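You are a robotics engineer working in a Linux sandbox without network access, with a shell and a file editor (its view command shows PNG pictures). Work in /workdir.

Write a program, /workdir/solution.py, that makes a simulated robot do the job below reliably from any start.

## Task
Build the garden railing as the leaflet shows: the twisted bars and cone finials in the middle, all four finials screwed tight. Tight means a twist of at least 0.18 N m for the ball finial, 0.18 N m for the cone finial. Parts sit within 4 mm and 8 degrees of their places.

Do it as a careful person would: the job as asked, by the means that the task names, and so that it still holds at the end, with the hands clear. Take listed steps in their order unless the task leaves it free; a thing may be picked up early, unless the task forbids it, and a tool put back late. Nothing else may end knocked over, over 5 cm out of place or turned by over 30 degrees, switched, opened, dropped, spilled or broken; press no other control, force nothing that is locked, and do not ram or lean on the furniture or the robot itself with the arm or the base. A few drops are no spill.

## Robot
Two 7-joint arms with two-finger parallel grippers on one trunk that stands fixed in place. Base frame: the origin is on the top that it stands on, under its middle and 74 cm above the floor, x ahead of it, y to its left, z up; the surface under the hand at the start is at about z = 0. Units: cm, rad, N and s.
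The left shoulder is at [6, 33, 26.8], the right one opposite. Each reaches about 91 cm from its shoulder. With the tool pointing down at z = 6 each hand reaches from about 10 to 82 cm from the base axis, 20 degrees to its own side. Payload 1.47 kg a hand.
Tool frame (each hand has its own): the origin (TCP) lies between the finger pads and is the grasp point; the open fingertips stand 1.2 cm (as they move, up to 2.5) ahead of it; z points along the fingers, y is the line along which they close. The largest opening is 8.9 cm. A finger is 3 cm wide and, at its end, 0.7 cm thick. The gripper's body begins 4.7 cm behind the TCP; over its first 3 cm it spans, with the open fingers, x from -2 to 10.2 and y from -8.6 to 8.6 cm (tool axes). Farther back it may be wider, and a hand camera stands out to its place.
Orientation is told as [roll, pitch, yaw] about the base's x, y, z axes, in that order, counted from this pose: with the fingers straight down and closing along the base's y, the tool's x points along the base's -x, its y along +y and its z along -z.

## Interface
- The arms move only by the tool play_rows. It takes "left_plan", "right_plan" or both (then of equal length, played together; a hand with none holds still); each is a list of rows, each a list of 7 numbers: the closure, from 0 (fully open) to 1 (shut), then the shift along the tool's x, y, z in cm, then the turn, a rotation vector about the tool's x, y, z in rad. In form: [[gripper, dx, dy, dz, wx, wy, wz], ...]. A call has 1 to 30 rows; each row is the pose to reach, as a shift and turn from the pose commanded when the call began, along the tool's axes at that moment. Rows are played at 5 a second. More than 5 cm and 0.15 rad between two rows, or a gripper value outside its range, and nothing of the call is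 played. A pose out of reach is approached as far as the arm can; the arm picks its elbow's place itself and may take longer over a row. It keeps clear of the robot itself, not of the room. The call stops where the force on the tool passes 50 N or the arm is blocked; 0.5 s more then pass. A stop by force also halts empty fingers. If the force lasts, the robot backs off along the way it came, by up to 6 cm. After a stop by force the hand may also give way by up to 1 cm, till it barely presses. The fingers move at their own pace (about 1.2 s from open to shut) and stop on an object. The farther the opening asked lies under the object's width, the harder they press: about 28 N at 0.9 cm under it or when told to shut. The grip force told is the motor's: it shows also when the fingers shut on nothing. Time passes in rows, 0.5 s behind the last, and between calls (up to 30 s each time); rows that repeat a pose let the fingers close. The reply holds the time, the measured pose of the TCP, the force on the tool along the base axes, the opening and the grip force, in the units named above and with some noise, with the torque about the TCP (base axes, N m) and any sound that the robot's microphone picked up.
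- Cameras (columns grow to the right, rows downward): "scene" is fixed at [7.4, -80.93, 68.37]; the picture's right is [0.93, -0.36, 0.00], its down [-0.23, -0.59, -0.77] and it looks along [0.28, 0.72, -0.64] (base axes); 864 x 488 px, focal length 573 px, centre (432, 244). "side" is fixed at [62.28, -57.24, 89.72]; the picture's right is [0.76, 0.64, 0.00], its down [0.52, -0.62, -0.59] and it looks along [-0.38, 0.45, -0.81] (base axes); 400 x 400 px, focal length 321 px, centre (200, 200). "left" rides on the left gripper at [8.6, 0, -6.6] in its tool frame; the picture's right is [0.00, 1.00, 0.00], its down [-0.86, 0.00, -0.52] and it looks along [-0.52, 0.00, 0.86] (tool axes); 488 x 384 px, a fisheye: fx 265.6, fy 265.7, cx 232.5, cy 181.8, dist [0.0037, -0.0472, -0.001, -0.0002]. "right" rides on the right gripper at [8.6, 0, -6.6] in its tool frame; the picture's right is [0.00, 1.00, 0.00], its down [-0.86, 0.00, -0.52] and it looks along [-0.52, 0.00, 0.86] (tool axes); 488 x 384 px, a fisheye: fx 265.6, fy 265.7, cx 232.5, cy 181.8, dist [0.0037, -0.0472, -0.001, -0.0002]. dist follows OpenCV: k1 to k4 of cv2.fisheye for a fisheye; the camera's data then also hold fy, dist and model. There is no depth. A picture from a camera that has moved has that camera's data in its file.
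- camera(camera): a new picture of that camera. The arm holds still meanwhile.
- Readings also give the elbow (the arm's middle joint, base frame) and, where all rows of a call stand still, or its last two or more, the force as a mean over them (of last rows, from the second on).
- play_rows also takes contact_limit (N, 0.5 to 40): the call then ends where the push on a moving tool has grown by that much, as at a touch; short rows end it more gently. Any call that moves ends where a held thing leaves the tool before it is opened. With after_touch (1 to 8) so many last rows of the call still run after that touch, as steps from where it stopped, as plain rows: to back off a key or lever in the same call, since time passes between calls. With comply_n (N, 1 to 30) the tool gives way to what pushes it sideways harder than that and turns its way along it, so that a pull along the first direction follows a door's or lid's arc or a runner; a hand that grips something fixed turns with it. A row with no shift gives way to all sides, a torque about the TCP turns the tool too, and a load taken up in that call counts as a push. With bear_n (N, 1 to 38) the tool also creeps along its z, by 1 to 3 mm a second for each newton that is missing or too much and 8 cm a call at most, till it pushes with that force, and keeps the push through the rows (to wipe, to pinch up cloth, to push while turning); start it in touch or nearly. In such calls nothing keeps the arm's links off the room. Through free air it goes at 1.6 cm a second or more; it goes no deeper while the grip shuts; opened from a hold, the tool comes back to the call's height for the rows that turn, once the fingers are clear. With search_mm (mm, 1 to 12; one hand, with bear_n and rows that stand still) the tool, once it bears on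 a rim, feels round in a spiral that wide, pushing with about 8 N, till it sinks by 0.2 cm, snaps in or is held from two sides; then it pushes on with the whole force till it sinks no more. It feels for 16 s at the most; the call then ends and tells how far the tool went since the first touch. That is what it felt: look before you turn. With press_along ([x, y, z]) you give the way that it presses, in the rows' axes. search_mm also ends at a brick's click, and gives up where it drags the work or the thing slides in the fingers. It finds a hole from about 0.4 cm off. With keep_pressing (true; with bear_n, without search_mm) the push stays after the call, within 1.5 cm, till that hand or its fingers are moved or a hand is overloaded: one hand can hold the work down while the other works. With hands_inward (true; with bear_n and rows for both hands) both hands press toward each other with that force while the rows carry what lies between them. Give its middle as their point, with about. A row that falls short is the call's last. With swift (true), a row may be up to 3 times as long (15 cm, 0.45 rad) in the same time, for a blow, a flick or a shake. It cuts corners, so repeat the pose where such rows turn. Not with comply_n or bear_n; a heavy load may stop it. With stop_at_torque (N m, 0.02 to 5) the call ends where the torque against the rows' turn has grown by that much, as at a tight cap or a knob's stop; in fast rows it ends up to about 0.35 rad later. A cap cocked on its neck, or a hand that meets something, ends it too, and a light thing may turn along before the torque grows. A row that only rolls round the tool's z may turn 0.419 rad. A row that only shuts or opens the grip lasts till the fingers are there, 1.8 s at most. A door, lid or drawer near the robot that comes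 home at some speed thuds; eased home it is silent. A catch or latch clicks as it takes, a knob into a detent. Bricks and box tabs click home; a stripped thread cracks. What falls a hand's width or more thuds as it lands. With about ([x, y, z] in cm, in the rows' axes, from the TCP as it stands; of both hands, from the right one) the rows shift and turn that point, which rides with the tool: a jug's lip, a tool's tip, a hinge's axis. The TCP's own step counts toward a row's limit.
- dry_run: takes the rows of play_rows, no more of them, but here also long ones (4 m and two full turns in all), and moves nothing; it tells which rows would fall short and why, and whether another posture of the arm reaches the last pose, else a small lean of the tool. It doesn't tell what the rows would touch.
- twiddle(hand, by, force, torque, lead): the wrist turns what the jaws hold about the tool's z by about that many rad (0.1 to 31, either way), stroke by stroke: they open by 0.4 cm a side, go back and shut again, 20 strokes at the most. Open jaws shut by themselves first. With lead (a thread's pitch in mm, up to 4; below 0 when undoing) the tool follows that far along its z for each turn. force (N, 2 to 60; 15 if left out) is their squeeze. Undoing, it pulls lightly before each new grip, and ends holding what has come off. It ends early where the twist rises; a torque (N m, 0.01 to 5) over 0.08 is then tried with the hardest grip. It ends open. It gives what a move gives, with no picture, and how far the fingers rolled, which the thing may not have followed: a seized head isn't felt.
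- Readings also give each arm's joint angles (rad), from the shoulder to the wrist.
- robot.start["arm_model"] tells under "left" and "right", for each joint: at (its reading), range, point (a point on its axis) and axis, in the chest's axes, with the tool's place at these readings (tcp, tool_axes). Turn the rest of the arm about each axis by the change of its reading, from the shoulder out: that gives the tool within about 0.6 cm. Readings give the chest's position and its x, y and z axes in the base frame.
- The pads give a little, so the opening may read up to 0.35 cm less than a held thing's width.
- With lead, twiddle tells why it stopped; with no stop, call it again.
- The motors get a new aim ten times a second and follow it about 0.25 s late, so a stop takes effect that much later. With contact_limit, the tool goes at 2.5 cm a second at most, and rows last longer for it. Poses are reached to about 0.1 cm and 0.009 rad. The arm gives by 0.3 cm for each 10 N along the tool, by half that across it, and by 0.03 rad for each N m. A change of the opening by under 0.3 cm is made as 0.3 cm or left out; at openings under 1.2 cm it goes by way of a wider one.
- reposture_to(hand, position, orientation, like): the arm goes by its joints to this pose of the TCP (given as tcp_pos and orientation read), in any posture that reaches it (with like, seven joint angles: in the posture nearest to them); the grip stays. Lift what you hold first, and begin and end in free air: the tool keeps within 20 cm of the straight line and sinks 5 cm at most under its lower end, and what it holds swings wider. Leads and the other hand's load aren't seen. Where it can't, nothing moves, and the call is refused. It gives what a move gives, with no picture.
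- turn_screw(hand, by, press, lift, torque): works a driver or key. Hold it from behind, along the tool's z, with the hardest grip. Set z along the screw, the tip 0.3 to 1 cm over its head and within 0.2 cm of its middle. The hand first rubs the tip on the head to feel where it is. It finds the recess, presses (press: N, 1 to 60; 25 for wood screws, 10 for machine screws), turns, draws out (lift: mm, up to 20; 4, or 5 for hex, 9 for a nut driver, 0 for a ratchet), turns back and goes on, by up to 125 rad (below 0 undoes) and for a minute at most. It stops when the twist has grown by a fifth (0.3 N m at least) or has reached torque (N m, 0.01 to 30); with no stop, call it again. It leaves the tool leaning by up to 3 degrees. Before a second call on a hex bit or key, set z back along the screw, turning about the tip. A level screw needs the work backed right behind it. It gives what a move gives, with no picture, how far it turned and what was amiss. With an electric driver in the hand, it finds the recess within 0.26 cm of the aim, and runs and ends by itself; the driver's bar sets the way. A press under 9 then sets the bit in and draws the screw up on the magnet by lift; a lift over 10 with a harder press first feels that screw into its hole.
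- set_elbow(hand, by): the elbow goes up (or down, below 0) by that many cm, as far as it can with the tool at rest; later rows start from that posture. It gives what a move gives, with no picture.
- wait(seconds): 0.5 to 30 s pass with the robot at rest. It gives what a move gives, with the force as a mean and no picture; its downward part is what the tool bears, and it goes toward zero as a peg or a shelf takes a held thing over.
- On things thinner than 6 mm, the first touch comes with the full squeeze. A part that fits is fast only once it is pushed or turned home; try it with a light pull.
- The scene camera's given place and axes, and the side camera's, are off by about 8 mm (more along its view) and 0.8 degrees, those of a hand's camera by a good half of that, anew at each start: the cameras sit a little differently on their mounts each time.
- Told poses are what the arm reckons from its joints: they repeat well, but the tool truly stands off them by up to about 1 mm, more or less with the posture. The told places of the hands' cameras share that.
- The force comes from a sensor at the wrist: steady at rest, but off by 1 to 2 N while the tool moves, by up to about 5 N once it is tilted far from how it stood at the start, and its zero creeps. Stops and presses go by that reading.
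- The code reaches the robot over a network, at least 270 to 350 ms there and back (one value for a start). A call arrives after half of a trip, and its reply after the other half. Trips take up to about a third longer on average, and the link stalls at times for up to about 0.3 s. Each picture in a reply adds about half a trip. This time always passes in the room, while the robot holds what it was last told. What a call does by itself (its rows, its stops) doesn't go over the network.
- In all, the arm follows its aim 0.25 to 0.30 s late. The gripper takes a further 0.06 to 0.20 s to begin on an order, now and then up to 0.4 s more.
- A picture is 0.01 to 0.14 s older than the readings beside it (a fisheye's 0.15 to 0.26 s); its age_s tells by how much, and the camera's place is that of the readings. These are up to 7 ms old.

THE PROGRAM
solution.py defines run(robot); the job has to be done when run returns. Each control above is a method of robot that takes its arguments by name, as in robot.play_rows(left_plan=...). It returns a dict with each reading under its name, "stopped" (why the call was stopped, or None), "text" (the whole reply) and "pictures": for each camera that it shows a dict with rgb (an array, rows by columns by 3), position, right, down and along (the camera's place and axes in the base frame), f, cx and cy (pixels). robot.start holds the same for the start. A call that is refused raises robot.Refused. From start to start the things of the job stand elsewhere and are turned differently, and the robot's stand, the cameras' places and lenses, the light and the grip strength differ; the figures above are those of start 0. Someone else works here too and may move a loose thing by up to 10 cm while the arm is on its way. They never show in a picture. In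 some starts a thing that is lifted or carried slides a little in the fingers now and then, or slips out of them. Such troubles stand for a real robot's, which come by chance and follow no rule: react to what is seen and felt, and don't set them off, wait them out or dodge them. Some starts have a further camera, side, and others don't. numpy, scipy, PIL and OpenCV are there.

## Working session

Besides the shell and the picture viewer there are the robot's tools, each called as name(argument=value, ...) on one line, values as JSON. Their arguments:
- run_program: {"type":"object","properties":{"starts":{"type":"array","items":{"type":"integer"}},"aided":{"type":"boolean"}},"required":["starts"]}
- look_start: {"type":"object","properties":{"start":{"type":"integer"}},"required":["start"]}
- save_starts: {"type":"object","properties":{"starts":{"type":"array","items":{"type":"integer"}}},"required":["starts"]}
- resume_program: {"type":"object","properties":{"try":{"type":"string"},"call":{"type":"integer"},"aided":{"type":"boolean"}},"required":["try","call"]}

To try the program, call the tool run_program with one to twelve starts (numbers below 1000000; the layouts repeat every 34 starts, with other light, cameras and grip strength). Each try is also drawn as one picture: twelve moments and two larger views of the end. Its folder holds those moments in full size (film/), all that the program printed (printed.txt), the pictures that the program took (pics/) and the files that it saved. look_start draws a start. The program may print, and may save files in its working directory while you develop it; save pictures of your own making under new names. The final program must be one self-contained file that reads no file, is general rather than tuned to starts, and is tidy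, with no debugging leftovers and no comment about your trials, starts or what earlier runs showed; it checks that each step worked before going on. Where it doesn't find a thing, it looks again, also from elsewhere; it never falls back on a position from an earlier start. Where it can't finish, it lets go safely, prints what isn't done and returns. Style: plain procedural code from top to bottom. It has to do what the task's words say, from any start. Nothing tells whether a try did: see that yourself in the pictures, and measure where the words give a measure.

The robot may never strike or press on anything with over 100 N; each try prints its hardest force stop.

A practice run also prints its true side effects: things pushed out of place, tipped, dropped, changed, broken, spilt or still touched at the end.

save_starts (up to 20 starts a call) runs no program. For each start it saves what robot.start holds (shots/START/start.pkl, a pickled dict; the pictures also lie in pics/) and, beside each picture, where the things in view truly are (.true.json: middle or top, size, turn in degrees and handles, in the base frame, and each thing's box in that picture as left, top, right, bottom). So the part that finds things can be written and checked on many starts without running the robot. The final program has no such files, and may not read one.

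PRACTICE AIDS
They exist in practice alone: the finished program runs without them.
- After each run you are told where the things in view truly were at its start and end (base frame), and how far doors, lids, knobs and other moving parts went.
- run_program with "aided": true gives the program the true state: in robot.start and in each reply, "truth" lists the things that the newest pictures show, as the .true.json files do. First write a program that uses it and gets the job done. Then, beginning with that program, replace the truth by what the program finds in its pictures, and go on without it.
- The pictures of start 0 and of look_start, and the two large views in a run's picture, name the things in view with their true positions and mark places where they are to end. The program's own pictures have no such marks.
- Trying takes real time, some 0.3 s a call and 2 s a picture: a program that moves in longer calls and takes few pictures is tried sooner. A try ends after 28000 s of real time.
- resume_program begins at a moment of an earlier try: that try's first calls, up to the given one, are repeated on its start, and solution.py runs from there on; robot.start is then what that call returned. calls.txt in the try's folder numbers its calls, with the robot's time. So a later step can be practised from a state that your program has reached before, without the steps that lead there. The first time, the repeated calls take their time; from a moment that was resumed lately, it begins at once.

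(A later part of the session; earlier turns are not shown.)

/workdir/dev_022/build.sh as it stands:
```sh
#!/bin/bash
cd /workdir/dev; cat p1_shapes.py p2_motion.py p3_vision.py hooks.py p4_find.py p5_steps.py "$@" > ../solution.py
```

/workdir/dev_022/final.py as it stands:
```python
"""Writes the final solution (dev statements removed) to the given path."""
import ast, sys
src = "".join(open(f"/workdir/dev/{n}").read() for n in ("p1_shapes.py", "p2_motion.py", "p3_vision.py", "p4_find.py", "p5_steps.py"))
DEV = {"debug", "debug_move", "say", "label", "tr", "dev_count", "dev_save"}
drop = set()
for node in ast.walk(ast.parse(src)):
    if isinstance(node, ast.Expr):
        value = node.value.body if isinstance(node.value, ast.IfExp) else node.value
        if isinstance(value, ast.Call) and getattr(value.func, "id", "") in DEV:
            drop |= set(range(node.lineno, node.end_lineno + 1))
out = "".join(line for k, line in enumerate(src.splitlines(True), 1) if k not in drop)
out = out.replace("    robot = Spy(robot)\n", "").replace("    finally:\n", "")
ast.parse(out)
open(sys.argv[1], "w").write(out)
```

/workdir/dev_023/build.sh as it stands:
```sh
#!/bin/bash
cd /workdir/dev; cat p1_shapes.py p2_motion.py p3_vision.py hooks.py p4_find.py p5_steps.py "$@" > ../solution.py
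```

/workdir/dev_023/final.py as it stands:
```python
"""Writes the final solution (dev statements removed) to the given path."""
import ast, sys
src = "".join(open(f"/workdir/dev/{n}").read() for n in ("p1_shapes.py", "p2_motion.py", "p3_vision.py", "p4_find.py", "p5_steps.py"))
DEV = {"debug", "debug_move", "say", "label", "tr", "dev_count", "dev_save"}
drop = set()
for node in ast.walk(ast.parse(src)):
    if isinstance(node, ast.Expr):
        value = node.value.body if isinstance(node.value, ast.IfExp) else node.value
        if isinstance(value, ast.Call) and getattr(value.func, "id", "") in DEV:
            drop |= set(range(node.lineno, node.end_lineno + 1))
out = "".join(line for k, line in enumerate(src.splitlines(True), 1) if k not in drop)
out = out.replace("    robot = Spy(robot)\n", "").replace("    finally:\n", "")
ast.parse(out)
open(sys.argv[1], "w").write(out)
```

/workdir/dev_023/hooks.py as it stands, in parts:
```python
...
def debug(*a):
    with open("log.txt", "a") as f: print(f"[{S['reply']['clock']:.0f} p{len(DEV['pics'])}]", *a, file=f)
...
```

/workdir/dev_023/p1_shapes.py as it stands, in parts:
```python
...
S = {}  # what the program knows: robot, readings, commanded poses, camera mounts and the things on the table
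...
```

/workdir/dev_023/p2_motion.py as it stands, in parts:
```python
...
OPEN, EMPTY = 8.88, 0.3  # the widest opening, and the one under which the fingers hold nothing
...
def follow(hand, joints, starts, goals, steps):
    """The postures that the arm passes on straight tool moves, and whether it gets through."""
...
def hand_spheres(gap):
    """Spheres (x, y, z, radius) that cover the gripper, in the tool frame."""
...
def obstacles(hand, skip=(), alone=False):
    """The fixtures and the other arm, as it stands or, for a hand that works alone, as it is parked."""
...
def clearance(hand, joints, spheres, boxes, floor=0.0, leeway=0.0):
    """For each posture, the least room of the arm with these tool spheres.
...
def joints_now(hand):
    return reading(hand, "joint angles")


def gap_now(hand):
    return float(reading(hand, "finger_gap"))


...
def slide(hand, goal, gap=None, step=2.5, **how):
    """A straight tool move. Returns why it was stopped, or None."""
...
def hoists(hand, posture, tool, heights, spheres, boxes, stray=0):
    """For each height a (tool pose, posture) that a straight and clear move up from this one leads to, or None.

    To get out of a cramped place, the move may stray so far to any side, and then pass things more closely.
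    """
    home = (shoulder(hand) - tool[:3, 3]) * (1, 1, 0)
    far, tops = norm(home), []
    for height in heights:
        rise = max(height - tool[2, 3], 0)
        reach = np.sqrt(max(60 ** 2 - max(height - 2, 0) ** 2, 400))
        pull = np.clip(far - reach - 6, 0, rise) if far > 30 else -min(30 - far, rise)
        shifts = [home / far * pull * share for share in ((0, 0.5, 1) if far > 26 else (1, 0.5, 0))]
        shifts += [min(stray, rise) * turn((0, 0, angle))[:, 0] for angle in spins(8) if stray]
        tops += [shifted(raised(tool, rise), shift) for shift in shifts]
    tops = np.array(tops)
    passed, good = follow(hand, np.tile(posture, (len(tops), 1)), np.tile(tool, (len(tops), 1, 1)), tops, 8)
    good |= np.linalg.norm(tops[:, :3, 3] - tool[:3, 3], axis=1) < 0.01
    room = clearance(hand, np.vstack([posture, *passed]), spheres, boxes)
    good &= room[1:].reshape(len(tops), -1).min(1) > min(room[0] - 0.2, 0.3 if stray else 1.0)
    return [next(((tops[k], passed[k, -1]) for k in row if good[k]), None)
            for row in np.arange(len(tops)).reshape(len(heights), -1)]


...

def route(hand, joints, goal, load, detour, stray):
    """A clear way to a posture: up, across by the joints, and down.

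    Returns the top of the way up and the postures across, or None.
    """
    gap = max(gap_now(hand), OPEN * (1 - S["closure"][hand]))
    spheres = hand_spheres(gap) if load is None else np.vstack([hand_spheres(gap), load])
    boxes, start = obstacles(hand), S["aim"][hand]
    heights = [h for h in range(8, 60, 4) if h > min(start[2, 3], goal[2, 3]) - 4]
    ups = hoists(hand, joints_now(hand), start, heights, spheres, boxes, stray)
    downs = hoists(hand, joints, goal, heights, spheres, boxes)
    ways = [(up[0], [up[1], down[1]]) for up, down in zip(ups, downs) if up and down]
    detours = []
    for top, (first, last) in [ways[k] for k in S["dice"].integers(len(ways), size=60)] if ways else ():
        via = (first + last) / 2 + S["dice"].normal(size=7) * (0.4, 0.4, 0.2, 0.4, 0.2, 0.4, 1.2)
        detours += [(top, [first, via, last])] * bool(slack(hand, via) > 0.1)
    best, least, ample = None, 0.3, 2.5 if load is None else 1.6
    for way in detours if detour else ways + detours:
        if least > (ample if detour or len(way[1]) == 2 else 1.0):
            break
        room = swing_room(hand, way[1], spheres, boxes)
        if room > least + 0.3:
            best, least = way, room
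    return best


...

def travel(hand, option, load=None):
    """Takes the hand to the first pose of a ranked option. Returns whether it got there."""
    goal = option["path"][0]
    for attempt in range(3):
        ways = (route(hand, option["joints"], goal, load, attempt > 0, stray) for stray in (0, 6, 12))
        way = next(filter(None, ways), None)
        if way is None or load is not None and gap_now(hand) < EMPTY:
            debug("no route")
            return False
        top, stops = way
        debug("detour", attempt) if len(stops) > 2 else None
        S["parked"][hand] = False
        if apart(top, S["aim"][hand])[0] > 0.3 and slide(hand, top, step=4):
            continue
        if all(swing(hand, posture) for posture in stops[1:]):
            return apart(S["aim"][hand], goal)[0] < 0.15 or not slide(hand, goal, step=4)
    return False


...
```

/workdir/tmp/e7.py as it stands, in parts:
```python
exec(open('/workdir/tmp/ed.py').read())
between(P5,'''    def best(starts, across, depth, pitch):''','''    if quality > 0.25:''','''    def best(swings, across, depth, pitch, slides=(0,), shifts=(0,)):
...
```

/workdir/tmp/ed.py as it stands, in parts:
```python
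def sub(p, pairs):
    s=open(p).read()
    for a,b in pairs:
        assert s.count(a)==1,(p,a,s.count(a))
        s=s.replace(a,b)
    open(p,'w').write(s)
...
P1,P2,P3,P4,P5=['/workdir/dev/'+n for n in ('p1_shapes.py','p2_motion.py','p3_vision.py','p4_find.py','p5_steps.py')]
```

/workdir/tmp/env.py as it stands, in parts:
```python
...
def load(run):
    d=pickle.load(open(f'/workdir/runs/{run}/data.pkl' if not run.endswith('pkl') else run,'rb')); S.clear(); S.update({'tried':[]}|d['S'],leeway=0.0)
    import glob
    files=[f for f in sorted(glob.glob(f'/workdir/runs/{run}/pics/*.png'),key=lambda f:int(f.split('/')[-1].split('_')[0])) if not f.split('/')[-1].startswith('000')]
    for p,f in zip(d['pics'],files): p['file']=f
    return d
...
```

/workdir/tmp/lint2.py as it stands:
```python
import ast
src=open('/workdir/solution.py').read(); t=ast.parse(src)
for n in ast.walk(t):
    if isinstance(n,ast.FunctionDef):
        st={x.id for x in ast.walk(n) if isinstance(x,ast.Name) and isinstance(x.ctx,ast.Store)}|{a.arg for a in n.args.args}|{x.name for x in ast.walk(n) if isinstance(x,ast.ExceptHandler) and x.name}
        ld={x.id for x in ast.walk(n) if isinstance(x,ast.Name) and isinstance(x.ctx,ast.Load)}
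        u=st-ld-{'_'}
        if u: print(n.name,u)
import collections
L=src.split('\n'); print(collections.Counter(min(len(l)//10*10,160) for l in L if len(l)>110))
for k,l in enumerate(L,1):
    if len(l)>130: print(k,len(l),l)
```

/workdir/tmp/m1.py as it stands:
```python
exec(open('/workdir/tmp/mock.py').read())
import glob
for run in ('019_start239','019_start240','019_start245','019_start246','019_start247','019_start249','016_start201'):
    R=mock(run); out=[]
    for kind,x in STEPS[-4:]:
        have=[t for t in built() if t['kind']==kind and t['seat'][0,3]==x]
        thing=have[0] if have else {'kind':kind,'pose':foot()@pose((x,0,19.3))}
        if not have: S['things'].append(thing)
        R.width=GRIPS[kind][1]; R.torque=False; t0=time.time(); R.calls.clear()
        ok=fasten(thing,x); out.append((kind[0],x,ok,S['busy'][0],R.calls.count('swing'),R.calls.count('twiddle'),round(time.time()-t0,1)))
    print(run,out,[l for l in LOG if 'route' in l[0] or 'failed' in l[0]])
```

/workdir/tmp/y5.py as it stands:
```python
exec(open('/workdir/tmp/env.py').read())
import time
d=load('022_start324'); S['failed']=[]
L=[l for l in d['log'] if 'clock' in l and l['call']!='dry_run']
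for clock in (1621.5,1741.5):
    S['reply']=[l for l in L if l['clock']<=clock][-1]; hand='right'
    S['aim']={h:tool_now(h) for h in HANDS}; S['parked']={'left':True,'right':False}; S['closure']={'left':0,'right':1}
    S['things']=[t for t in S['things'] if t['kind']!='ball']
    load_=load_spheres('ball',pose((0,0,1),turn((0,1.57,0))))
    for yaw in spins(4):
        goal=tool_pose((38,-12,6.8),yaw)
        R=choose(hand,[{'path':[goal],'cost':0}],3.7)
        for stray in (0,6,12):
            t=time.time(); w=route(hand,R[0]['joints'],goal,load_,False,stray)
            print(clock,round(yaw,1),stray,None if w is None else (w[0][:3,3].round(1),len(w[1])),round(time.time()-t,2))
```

```bash
cd /workdir; cat > tmp/e_24.py <<'EOF'
exec(open('/workdir/tmp/ed.py').read())
sub(P2,[
("np.tile(tool, (len(tops), 1, 1)), tops, 8)","np.tile(tool, (len(tops), 1, 1)), tops, 12)"),
("""    good &= room[1:].reshape(len(tops), -1).min(1) > min(room[0] - 0.2, 0.3 if stray else 1.0)
""","""    least = min(room[0] - 0.2, 0.3 if stray else 1.0)
    good &= room[1:].reshape(len(tops), -1).min(1) > (least if stray or room[0] <= 0 else max(least, 0))
"""),
("""def route(hand, joints, goal, load, detour, stray):""",
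'''def moving_spheres(hand, load):
    """Spheres that cover the gripper as it stands, and those of its load."""
    spheres = hand_spheres(max(gap_now(hand), OPEN * (1 - S["closure"][hand])))
    return spheres if load is None else np.vstack([spheres, load])


def route(hand, joints, goal, load, detour, stray):'''),
("""    gap = max(gap_now(hand), OPEN * (1 - S["closure"][hand]))
    spheres = hand_spheres(gap) if load is None else np.vstack([hand_spheres(gap), load])
    boxes, start = obstacles(hand), S["aim"][hand]
""","""    spheres, boxes, start = moving_spheres(hand, load), obstacles(hand), S["aim"][hand]
"""),
("""def travel(hand, option, load=None):""",
'''def glide(hand, goal, load):
    """A straight tool move that feels its way if it passes close to anything. Returns why it was stopped, or None."""
    passed, _ = follow(hand, joints_now(hand)[None], S["aim"][hand][None], goal[None], 16)
    if clearance(hand, passed[0], moving_spheres(hand, load), obstacles(hand)).min() > 1.5:
        return slide(hand, goal, step=4)
    debug("glide", S["aim"][hand][:3, 3], goal[:3, 3])
    return slide(hand, goal, contact_limit=8)


def travel(hand, option, load=None):'''),
("""[0] > 0.3 and slide(hand, top, step=4):""","""[0] > 0.3 and glide(hand, top, load):"""),
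("""< 0.15 or not slide(hand, goal, step=4)""","""< 0.15 or not glide(hand, goal, load)"""),
])
EOF
python3 tmp/e_24.py; dev/build.sh; python3 tmp/y5.py; sed -n 250,470p dev/p5_steps.py
```

```text
1621.5 0.0 0 (array([13. , 16.5, 44. ]), 2) 0.14
1621.5 0.0 6 (array([13.2, 17.7, 36. ]), 2) 0.3
1621.5 0.0 12 (array([13.2, 17.7, 36. ]), 2) 0.36
1621.5 1.6 0 (array([13. , 16.5, 44. ]), 2) 0.16
1621.5 1.6 6 (array([13.2, 17.7, 36. ]), 2) 0.36
1621.5 1.6 12 (array([13.2, 17.7, 36. ]), 2) 0.27
1621.5 3.1 0 (array([13. , 16.5, 44. ]), 2) 0.15
1621.5 3.1 6 (array([13.2, 17.7, 36. ]), 2) 0.35
1621.5 3.1 12 (array([13.2, 17.7, 36. ]), 2) 0.35
1621.5 4.7 0 (array([13. , 16.5, 44. ]), 2) 0.15
1621.5 4.7 6 (array([13.2, 17.7, 36. ]), 2) 0.31
1621.5 4.7 12 (array([13.2, 17.7, 36. ]), 2) 0.33
1741.5 0.0 0 (array([11.8, 10.7,  8.3]), 3) 0.41
1741.5 0.0 6 (array([16.1,  6.5, 28. ]), 2) 0.29
1741.5 0.0 12 (array([23.8, 10.7, 40. ]), 2) 0.26
1741.5 1.6 0 (array([11.8, 10.7,  8.3]), 3) 0.43
1741.5 1.6 6 (array([16.1,  6.5, 28. ]), 2) 0.28
1741.5 1.6 12 (array([23.8, 10.7, 40. ]), 2) 0.29
1741.5 3.1 0 None 0.39
1741.5 3.1 6 (array([16.1,  6.5, 28. ]), 2) 0.32
1741.5 3.1 12 (array([23.8, 10.7, 40. ]), 2) 0.32
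1741.5 4.7 0 (array([11.8, 10.7,  8.3]), 3) 0.39
1741.5 4.7 6 (array([16.1,  6.5, 28. ]), 2) 0.34
1741.5 4.7 12 (array([23.8, 10.7, 40. ]), 2) 0.33
    boxes = [box for part in (S["foot"], *built()) for box in boxes_of(part)]
    return (box_distance(boxes, body[:, :3]) - body[:, 3]).min() < 0.5


def plan_step(kind, x):
    """Chooses a part and how to carry it: to its seat, or to a better place on the table, or not at all (None)."""
    def to_seat(held):
        return seatings(kind, held, x)

    for things in ([thing for thing in loose(kind) if on_railing(thing)], loose(kind)):
        plans = [(thing, plan) for thing in things if kind in BARS or lean(thing["pose"]) < 0.2
                 for plan in plan_carry(thing, [(thing["pose"], 0)], to_seat)[:1]]
        for thing in sorted(things, key=lambda thing: norm(thing["pose"][:3, 3] - apply(foot(), (x, 0, 0)))):
            to_beat = max([plan["score"] for _, plan in plans], default=-np.inf)
            if to_beat < (-np.inf if thing.get("stowed") else 3):
                plans += [(thing, plan) for plan in plan_stopover(thing, to_seat, to_beat)]
        if plans:
            return max(plans, key=lambda pair: pair[1]["score"])
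    return loose(kind)[0], None


def drags(thing):
    """Tool paths that set the shut fingertips on a part and draw it to where it has more room."""
    kind, frame = thing["kind"], thing["pose"]
    body, boxes = load_spheres(kind, frame)[3 * (kind in BARS):], fixtures([thing, *of_kind("rest")])

    def merit(way):
        moved = body[:, :3] + way * np.array([1, 2, 4, 6])[:, None, None]
        room = np.minimum(box_distance(boxes, moved) - body[:, 3], 4)
        reach = min(abs(norm((moved[-1].mean(0) - shoulder(hand))[:2]) - 40) for hand in HANDS)
        return room.min(1).sum() + room.mean() - reach / 4 - 20 * (not on_table(moved[-1].mean(0), 4))

    way = max((turn((0, 0, angle))[:, 0] for angle in spins(16)), key=merit)
    middle, along = line_of(kind, frame) if kind not in PROFILES else (middle_of(kind, frame), np.zeros(3))
    top = apply(frame, SHAPES[kind]["points"])[:, 2].max() - middle[2] if kind in PROFILES else 0.7
    leans = [(0, 0), *[pair for angle in (0.2, -0.2, 0.45, -0.45) for pair in ((angle, 0), (0, angle))]]
    options = []
    for offset, yaw, (pitch, roll) in product((0, 2, -2, 4, -4, 6, -6)[:7 if along.any() else 1], spins(4), leans):
        tips = tool_pose(middle + offset * along + top * UP + 0.4 * way, heading(way) + yaw, pitch, roll)
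        tool = tips @ pose((0, 0, -tip_ahead(0)))
        options.append({"path": [raised(tool, 5), raised(tool, 0.6), shifted(raised(tool, 0.6), 5 * way)],
                        "cost": abs(offset) / 4 + 3 * abs(pitch + roll)})
    return options


# ---------------------------------------------------------------- taking a part and setting it down

def recognise(thing, view):
    """Fits the thing in a close picture. It has to show as thought, unless it was found there for the second time."""
    kind, before = thing["kind"], thing["pose"]
    middle = middle_of(kind, before)
    views = views_for(kind, middle, [view], besides(thing))
    frame, quality = refit(kind, before, views, (10, 6, 4, 3, 2, 2))
    if quality == 0:
        frame, quality = refit(kind, before, [view], (6, 4, 3, 2, 2))
    share = overlap(views, kind, frame)
    alike = share > 0.65 and quality + share > 1.15 if kind in PROFILES else quality > 0.4
    bores = bores_shown(views, frame) if kind == "knuckle" and lean(frame) < 0.2 else []
    debug("refit", kind, frame[:3, 3] - before[:3, 3], round(lean(frame), 2), round(quality, 2), round(share, 2), np.array(bores))
    if alike and min(bores, default=1) > 0.15:
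        thing["pose"] = frame
    elif share < 0.15 or not doubted(kind, before):
        S["doubts"].append(middle)
        raise Astray(f"the {NAMES[kind]} is not where it was")


def withdraw(hand, by):
    slide(hand, S["aim"][hand] @ pose((0, 0, -3)), step=1.0)
    slide(hand, raised(S["aim"][hand], by))


def take(thing, plan):
    """Grips the thing and lifts it. Returns the hold, or None if it has to be planned anew."""
    hand, kind = plan["hand"], thing["kind"]
    employ(hand)
    set_gap(hand, plan["open"])
    option = go(plan["takes"])
    if option is None:
        return None
    label("take " + kind)
    own = inverse(thing["pose"]) @ option["path"][-1]
    for k in range(2):
        if slide(hand, approach(thing["pose"] @ own)[k], contact_limit=8):
            blame(option)
            raise Astray(f"something is in the way to the {NAMES[kind]}")
        if not (k and kind in BARS and not lying(thing["pose"])):
            recognise(thing, look(hand))
    tr(kind, thing["pose"][:3, 3])
    grip = off_table(thing["pose"] @ own, plan["width"])
    blocked = slide(hand, raised(grip, 0.8), step=0.5, contact_limit=5) or slide(hand, grip, step=0.2, contact_limit=4)
    narrowest, widest = (0.4, plan["open"]) if "rough" in plan else (plan["width"] - 0.45, plan["width"] + 0.45)
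    if blocked and apart(tool_now(hand), grip)[0] > 0.45 or not narrowest < set_gap(hand, 0) < widest:
        say("bad grip", hand)
        blame(option)
        set_gap(hand, plan["open"])
        withdraw(hand, 3)
        raise Astray(f"the {NAMES[kind]} cannot be gripped as planned")
    say("grip", hand)
    deeper = (tool_now(hand)[2, 3] - (thing["pose"] @ own)[2, 3]) * UP
    held, stood = shifted(option["held"], -grip[:3, :3].T @ deeper), thing["pose"]
    hold = dict(plan, thing=thing, held=held, gripped=held, stood=tool_now(hand) @ held)
    hold["width"], thing["pose"], S["hold"] = gap_now(hand) if "rough" in plan else plan["width"], None, hold
    way = stood[:3, 2] if kind in BARS and not lying(stood) else UP
    slide(hand, shifted(grip, way * (5.5 + SLIP * (kind in BARS))), step=1.0)
    check_hold()
    if kind in BARS and lying(stood) and "rough" not in plan:
        pause()
        measure_held(hold, [look(hand)])
    return hold


def check_hold():
    if gap_now(S["hold"]["hand"]) < EMPTY:
        raise Astray(f"the {NAMES[S['hold']['kind']]} has left the fingers")


def carry(hold, options):
    """Takes the held part to the first pose of the best option, and returns that."""
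    load = load_spheres(hold["kind"], hold["held"])
    option = go(choose(hold["hand"], options, hold["width"] + 1), load)
    if option is None:
        raise Astray(f"there is no way for the {NAMES[hold['kind']]}")
    return option


def release(hold, by=2.6):
    set_gap(hold["hand"], hold["width"] + by)
    S["hold"] = None


def land(hold, tool):
    """Lowers the held part onto the table, where it rests with the tool at about this pose, and lets go."""
    hand, rolled = hold["hand"], abs(tool[2, 1])
    if not slide(hand, raised(tool, 0.9), step=0.3, contact_limit=4):
        slide(hand, raised(tool, -1.0), step=0.08, contact_limit=2.5)
    say(f"landed {tool_now(hand)[2, 3] - tool[2, 3]:.2f}", hand)
    check_hold()
    if hold["kind"] in PROFILES and tool_now(hand)[2, 3] - tool[2, 3] > 1.4:
        slide(hand, raised(S["aim"][hand], 4))
        raise Astray(f"something lies under the {NAMES[hold['kind']]}")
    if rolled > 0.4:
        slide(hand, raised(S["aim"][hand], 0.4))
    release(hold, 2.6 - 2 * rolled)
    withdraw(hand, 4)


def find_again(thing):
    """Looks how a part has come to rest."""
    short = missing(thing["kind"])
    take_stock([], [thing])
    if missing(thing["kind"]) > short:
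        raise Astray(f"the {NAMES[thing['kind']]} is not where it was put")


def set_down(hold):
    """Puts the held part on its free place, and looks how it has come to rest if it was only roughly held."""
    label("set " + hold["kind"])
    thing, option = hold["thing"], carry(hold, settings(hold["held"], hold["places"]))
    land(hold, option["path"][-1])
    thing["pose"] = option["frame"]
    if "rough" in hold:
        S["tried"].append((pose(middle_of(hold["kind"], thing["pose"])), (0, 0, 0), 5))
        find_again(thing)


def drag(thing):
    """Draws a part that cannot be gripped where it lies toward open table, with the fingertips pressed on it."""
    ranked = [option for hand in HANDS
              for option in choose(hand, drags(thing), 0, skip=[thing, *of_kind("rest")], alone=True)]
    for option in sorted(roomy(ranked), key=lambda option: -option["score"])[:4]:
        hand, (_, first, last) = option["hand"], option["path"]
        employ(hand)
        set_gap(hand, 0)
        if go([option]):
            if (slide(hand, first, step=0.5, contact_limit=3)
                    or slide(hand, raised(first, -1.5), step=0.15, contact_limit=3)):
                way = (last - first)[:3, 3]
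                play(hand, [shifted(S["aim"][hand], way * share) for share in np.arange(1, 17) / 16],
                     bear_n=5, press_along=[float(v) for v in -S["aim"][hand][2, :3]])
                thing["pose"] = shifted(thing["pose"], 0.6 * way)
            say("dragged", hand)
            slide(hand, raised(S["aim"][hand], 6))
            set_gap(hand, OPEN)
            return find_again(thing)
    raise Stuck(f"neither hand can get at the {NAMES[thing['kind']]}")


def put_aside(hold):
    """Puts the held part back where it was taken, or else on a free place."""
    kind, stood = hold["kind"], hold["stood"]
    thing, tool = {"kind": kind, "pose": stood}, stood @ inverse(hold["held"])
    back = [] if on_railing(thing) else [{"path": [raised(tool, 5.5 + SLIP), tool], "cost": 0}]
    elsewhere = settings(hold["held"], free_places(thing, grounded(kind, shifted(stood, -middle_of(kind, stood)))))
    for options in (back, elsewhere):
        try:
            option = carry(hold, options)
            if options is elsewhere or "stowed" not in hold["thing"]:
                return land(hold, option["path"][-1])
            if enter(hold, stood, BLOCK_TOP) and lower(hold, BLOCK_FLOOR - 0.6, 0.2, 5):
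                release(hold)
                return withdraw(hold["hand"], 4)
            lift(hold, BLOCK_TOP + 2)
        except Astray as trouble:
            print(f"{trouble}; trying another way to put it down")


def give_back():
    """Frees the hand of what is still in it; at the last by lowering that beside the railing till it touches."""
    hold = S["hold"]
    if hold is None:
        return
    hand = hold["hand"]
    if gap_now(hand) > EMPTY:
        put_aside(hold)
    if S["hold"] and gap_now(hand) > EMPTY:
        along, across, _ = (inverse(foot()) @ held_pose(hold))[:3, 3]
        if abs(along) < 19 and abs(across) < 9:
            side = np.sign((shoulder(hand) - foot()[:3, 3]) @ foot()[:3, 1])
            slide(hand, shifted(S["aim"][hand], foot()[:3, 1] * (9 * side - across)), contact_limit=4)
        slide(hand, raised(S["aim"][hand], -held_height(hold)), step=0.3, contact_limit=4)
    if S["hold"]:
```

```bash
cd /workdir; timeout 280 python3 tmp/m1.py 2>&1 | tail -20; timeout 200 python3 tmp/f4.py '020_start263' 2>&1 | tail
```

```text
019_start239 [('c', -4.0, True, 'r', 3, 3, 1.5), ('c', 4.0, True, 'r', 3, 3, 1.5), ('b', -12.0, True, 'r', 3, 3, 1.7), ('b', 12.0, True, 'r', 3, 3, 1.7)] []
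019_start240 [('c', -4.0, True, 'l', 3, 3, 1.5), ('c', 4.0, False, 'l', 3, 0, 3.5), ('b', -12.0, True, 'l', 3, 3, 1.6), ('b', 12.0, True, 'l', 3, 3, 1.6)] []
019_start245 [('c', -4.0, True, 'r', 3, 3, 1.5), ('c', 4.0, True, 'r', 3, 3, 1.4), ('b', -12.0, True, 'r', 3, 3, 1.5), ('b', 12.0, True, 'r', 3, 3, 1.7)] []
019_start246 [('c', -4.0, True, 'l', 3, 3, 1.5), ('c', 4.0, True, 'l', 3, 3, 1.4), ('b', -12.0, True, 'l', 3, 3, 1.7), ('b', 12.0, True, 'l', 3, 3, 1.8)] []
019_start247 [('c', -4.0, True, 'l', 3, 3, 1.6), ('c', 4.0, True, 'l', 3, 3, 1.5), ('b', -12.0, True, 'l', 3, 3, 1.6), ('b', 12.0, True, 'l', 3, 3, 1.8)] []
019_start249 [('c', -4.0, True, 'r', 3, 3, 1.5), ('c', 4.0, True, 'r', 3, 3, 1.4), ('b', -12.0, True, 'r', 3, 3, 1.6), ('b', 12.0, True, 'r', 3, 3, 1.7)] []
016_start201 [('c', -4.0, True, 'l', 3, 3, 1.5), ('c', 4.0, True, 'l', 3, 3, 1.4), ('b', -12.0, True, 'l', 3, 3, 1.6), ('b', 12.0, True, 'l', 3, 3, 1.6)] []
020_start263 | str e0.1,0.0 t0/0 ; scr e0.1,-0.0 t29/32 | miss [] asked 8 min 0.73 39
```

```bash
cd /workdir; cat tmp/mock.py | head -120; cat tmp/m2.py
```

```text
exec(open('/workdir/tmp/env.py').read())
class Mock:
    class Refused(Exception): pass
    def __init__(s,d):
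        s.q={h:PARKED.astype(float).copy() for h in HANDS}; s.gap={h:OPEN for h in HANDS}; s.t=0; s.width=0; s.floor=lambda h,tool:False; s.d=d; s.calls=[]
        s.cmd={h:chain(h,s.q[h][None])[2][0] for h in HANDS}; s.torque=False
    def reply(s,stopped=None,**k):
        s.t+=1; r={'clock':s.t,'stopped':stopped,'text':'every row is in reach','pictures':{}}
        for h in HANDS:
            T=chain(h,s.q[h][None])[2][0]
            r.update({h+'_tcp_pos':T[:3,3].round(2).tolist(),h+'_orientation':Rotation.from_matrix(T[:3,:3]@DOWNWARD).as_euler('xyz').round(3).tolist(),h+'_joint angles':s.q[h].tolist(),
              h+'_finger_gap':s.gap[h],h+'_contact_force':[0,0,0],h+'_wrist_torque':[0,0,.3*bool(stopped and 'torque' in stopped)]})
        return r|k
    def play_rows(s,**k):
        h='left' if 'left_plan' in k else 'right'; rows=k[h+'_plan']; assert 1<=len(rows)<=30; base=s.cmd[h]; last=np.eye(4); s.calls.append('rows')
        import json; json.dumps(k)
        for r in rows:
            step=pose(r[1:4],turn(r[4:7])); dd,aa=apart(last,step); assert dd<5 and aa<.15,(dd,aa); last=step; assert 0<=r[0]<=1
            s.gap[h]=max(OPEN*(1-r[0]),s.width)
            if 'contact_limit' in k and s.floor(h,base@step) and (base@step)[2,3]<s.cmd[h][2,3]-.01: return s.reply('the force on the tool changed')
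            q,ok=solve(h,s.q[h][None],(base@step)[None],8); s.q[h]=q[0]; s.cmd[h]=base@step
        return s.reply('torque grew' if 'stop_at_torque' in k and s.torque else None)
    def reposture_to(s,hand,position,orientation,like):
        s.q[hand]=np.array(like); s.cmd[hand]=chain(hand,s.q[hand][None])[2][0]; s.calls.append('swing'); return s.reply()
    def dry_run(s,**k): return s.reply()
    def wait(s,seconds): return s.reply()
    def twiddle(s,**k): s.calls.append('twiddle'); s.torque=True; return s.reply('twist' if s.calls.count('twiddle')%3==0 else None)
    def camera(s,camera):
        p=s.d['pics'][0]; eye=chain(camera,s.q[camera][None])[2][0]@LENS
        return s.reply(pictures={camera:dict({k:p[k] for k in('f','fy','cx','cy','dist')},rgb=rgb_of(p),position=eye[:3,3],right=eye[:3,0],down=eye[:3,1],along=eye[:3,2])})
def mock(run):
    d=load(run); R=Mock(d); S.update(robot=R,reply=R.reply(),failed=[],hold=None,doubts=[],parked=dict.fromkeys(HANDS,True),closure=dict.fromkeys(HANDS,0.)); S['aim']={h:tool_now(h) for h in HANDS}; S['things']=besides(); LOG.clear(); return R
exec(open('/workdir/tmp/mock.py').read())
recognise=lambda *a:None
for run in ('019_start242','018_start216'):
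  for kind in ('plain','knuckle','straight','scrolled','ball','cone'):
    for mode in ('back','else','none'):
        R=mock(run); t0=time.time()
        if not loose(kind): continue
        x=[x for k,x in STEPS if k==kind][-1]
        thing,plan=plan_step(kind,x)
        if plan is None: print(run,kind,'drag'); break
        _sg=set_gap
        def set_gap(hand,gap):
            R.width=plan['width'] if gap==0 else 0
            return _sg(hand,gap)
        hold=take(thing,plan); set_gap=_sg
        if not hold: print('no hold'); continue
        if 'places' not in hold: carry(hold,seatings(kind,hold['held'],x))
        _on,_fp=on_railing,free_places
        if mode!='back': on_railing=lambda t:True
        if mode=='none': free_places=lambda *a:[]
        R.floor=lambda h,tool:lowest(kind,tool@hold['held'])<(0.8 if 'stowed' in thing and mode=='back' else 0)
        _rel=release; where=[]
        def release(h,by=2.6): where.append((held_pose(h)[:3,3].round(1),round(lean(held_pose(h)),2))); _rel(h,by)
        LOG.clear(); give_back(); release=_rel; on_railing,free_places=_on,_fp
        print(run[-3:],kind,mode,'rough' in hold,hold['stood'][:3,3].round(1),where,[l for l in LOG if 'aside' in l[0]],round(time.time()-t0))
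```

```bash
cd /workdir; timeout 400 python3 tmp/m2.py 2>&1 | tail -40; mkdir -p dev_024; cp dev/p?_*.py dev/hooks.py dev/final.py dev/build.sh dev_024/; python3 dev/final.py solution.py; python3 tmp/lint.py -v | tail; python3 tmp/lint2.py | tail; wc solution.py; grep -n "debug\|truth\|DEV\|open(" solution.py
```

```text
216 plain else False [30.  -2.3  0.6] [(array([ 20.6, -28.4,   0.6]), 1.57)] [] 2
there is no way for the plain bar; trying another way to put it down
there is no way for the plain bar; trying another way to put it down
216 plain none False [30.  -2.3  0.6] [(array([17.8, 17. , -0. ]), 0.0)] [] 2
216 knuckle back False [38.  -1.9  0. ] [(array([38. , -1.9,  0. ]), 0.0)] [] 6
there is no way for the knuckle; trying another way to put it down
216 knuckle else False [38.  -1.9  0. ] [(array([42. , -2.5,  0. ]), 0.0)] [] 6
there is no way for the knuckle; trying another way to put it down
there is no way for the knuckle; trying another way to put it down
216 knuckle none False [38.  -1.9  0. ] [(array([18. , 18.6,  0. ]), 0.0)] [] 6
there is no way for the straight rail; trying another way to put it down
216 straight back False [ 46.2 -25.9   1.2] [(array([ 38. , -54.5,   0.1]), 0.03)] [] 3
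there is no way for the straight rail; trying another way to put it down
216 straight else False [ 46.2 -25.9   1.2] [(array([ 38. , -54.5,   0.1]), 0.03)] [] 3
there is no way for the straight rail; trying another way to put it down
there is no way for the straight rail; trying another way to put it down
216 straight none False [ 46.2 -25.9   1.2] [(array([16.5,  5.6, -0. ]), 0.0)] [] 2
there is no way for the scrolled rail; trying another way to put it down
216 scrolled back False [ 50.6 -29.3   1.2] [(array([ 42. , -54.5,   0.1]), 0.06)] [] 2
there is no way for the scrolled rail; trying another way to put it down
216 scrolled else False [ 50.6 -29.3   1.2] [(array([ 42. , -54.5,   0.1]), 0.06)] [] 2
there is no way for the scrolled rail; trying another way to put it down
there is no way for the scrolled rail; trying another way to put it down
216 scrolled none False [ 50.6 -29.3   1.2] [(array([16.5,  5.6,  0.3]), 0.0)] [] 2
216 ball back False [33.2 25.1  0. ] [(array([33.2, 25.1,  0. ]), 0.0)] [] 3
there is no way for the ball finial; trying another way to put it down
there is no way for the ball finial; trying another way to put it down
216 ball else False [33.2 25.1  0. ] [(array([17.8, 17. ,  0. ]), 0.0)] [] 2
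there is no way for the ball finial; trying another way to put it down
there is no way for the ball finial; trying another way to put it down
216 ball none False [33.2 25.1  0. ] [(array([17.8, 17. ,  0. ]), 0.0)] [] 2
there is no way for the cone finial; trying another way to put it down
there is no way for the cone finial; trying another way to put it down
216 cone back False [16.3  9.   1.7] [(array([16.3,  9. ,  1.8]), 1.76)] [] 29
there is no way for the cone finial; trying another way to put it down
there is no way for the cone finial; trying another way to put it down
216 cone else False [16.3  9.   1.7] [(array([16.3,  9. ,  1.8]), 1.76)] [] 26
there is no way for the cone finial; trying another way to put it down
there is no way for the cone finial; trying another way to put it down
216 cone none False [16.3  9.   1.7] [(array([16.3,  9. ,  1.8]), 1.76)] [] 17
unused [] longest 120 lines 2596
Counter({110: 128, 120: 9})
  2596  16704 127492 solution.py
```

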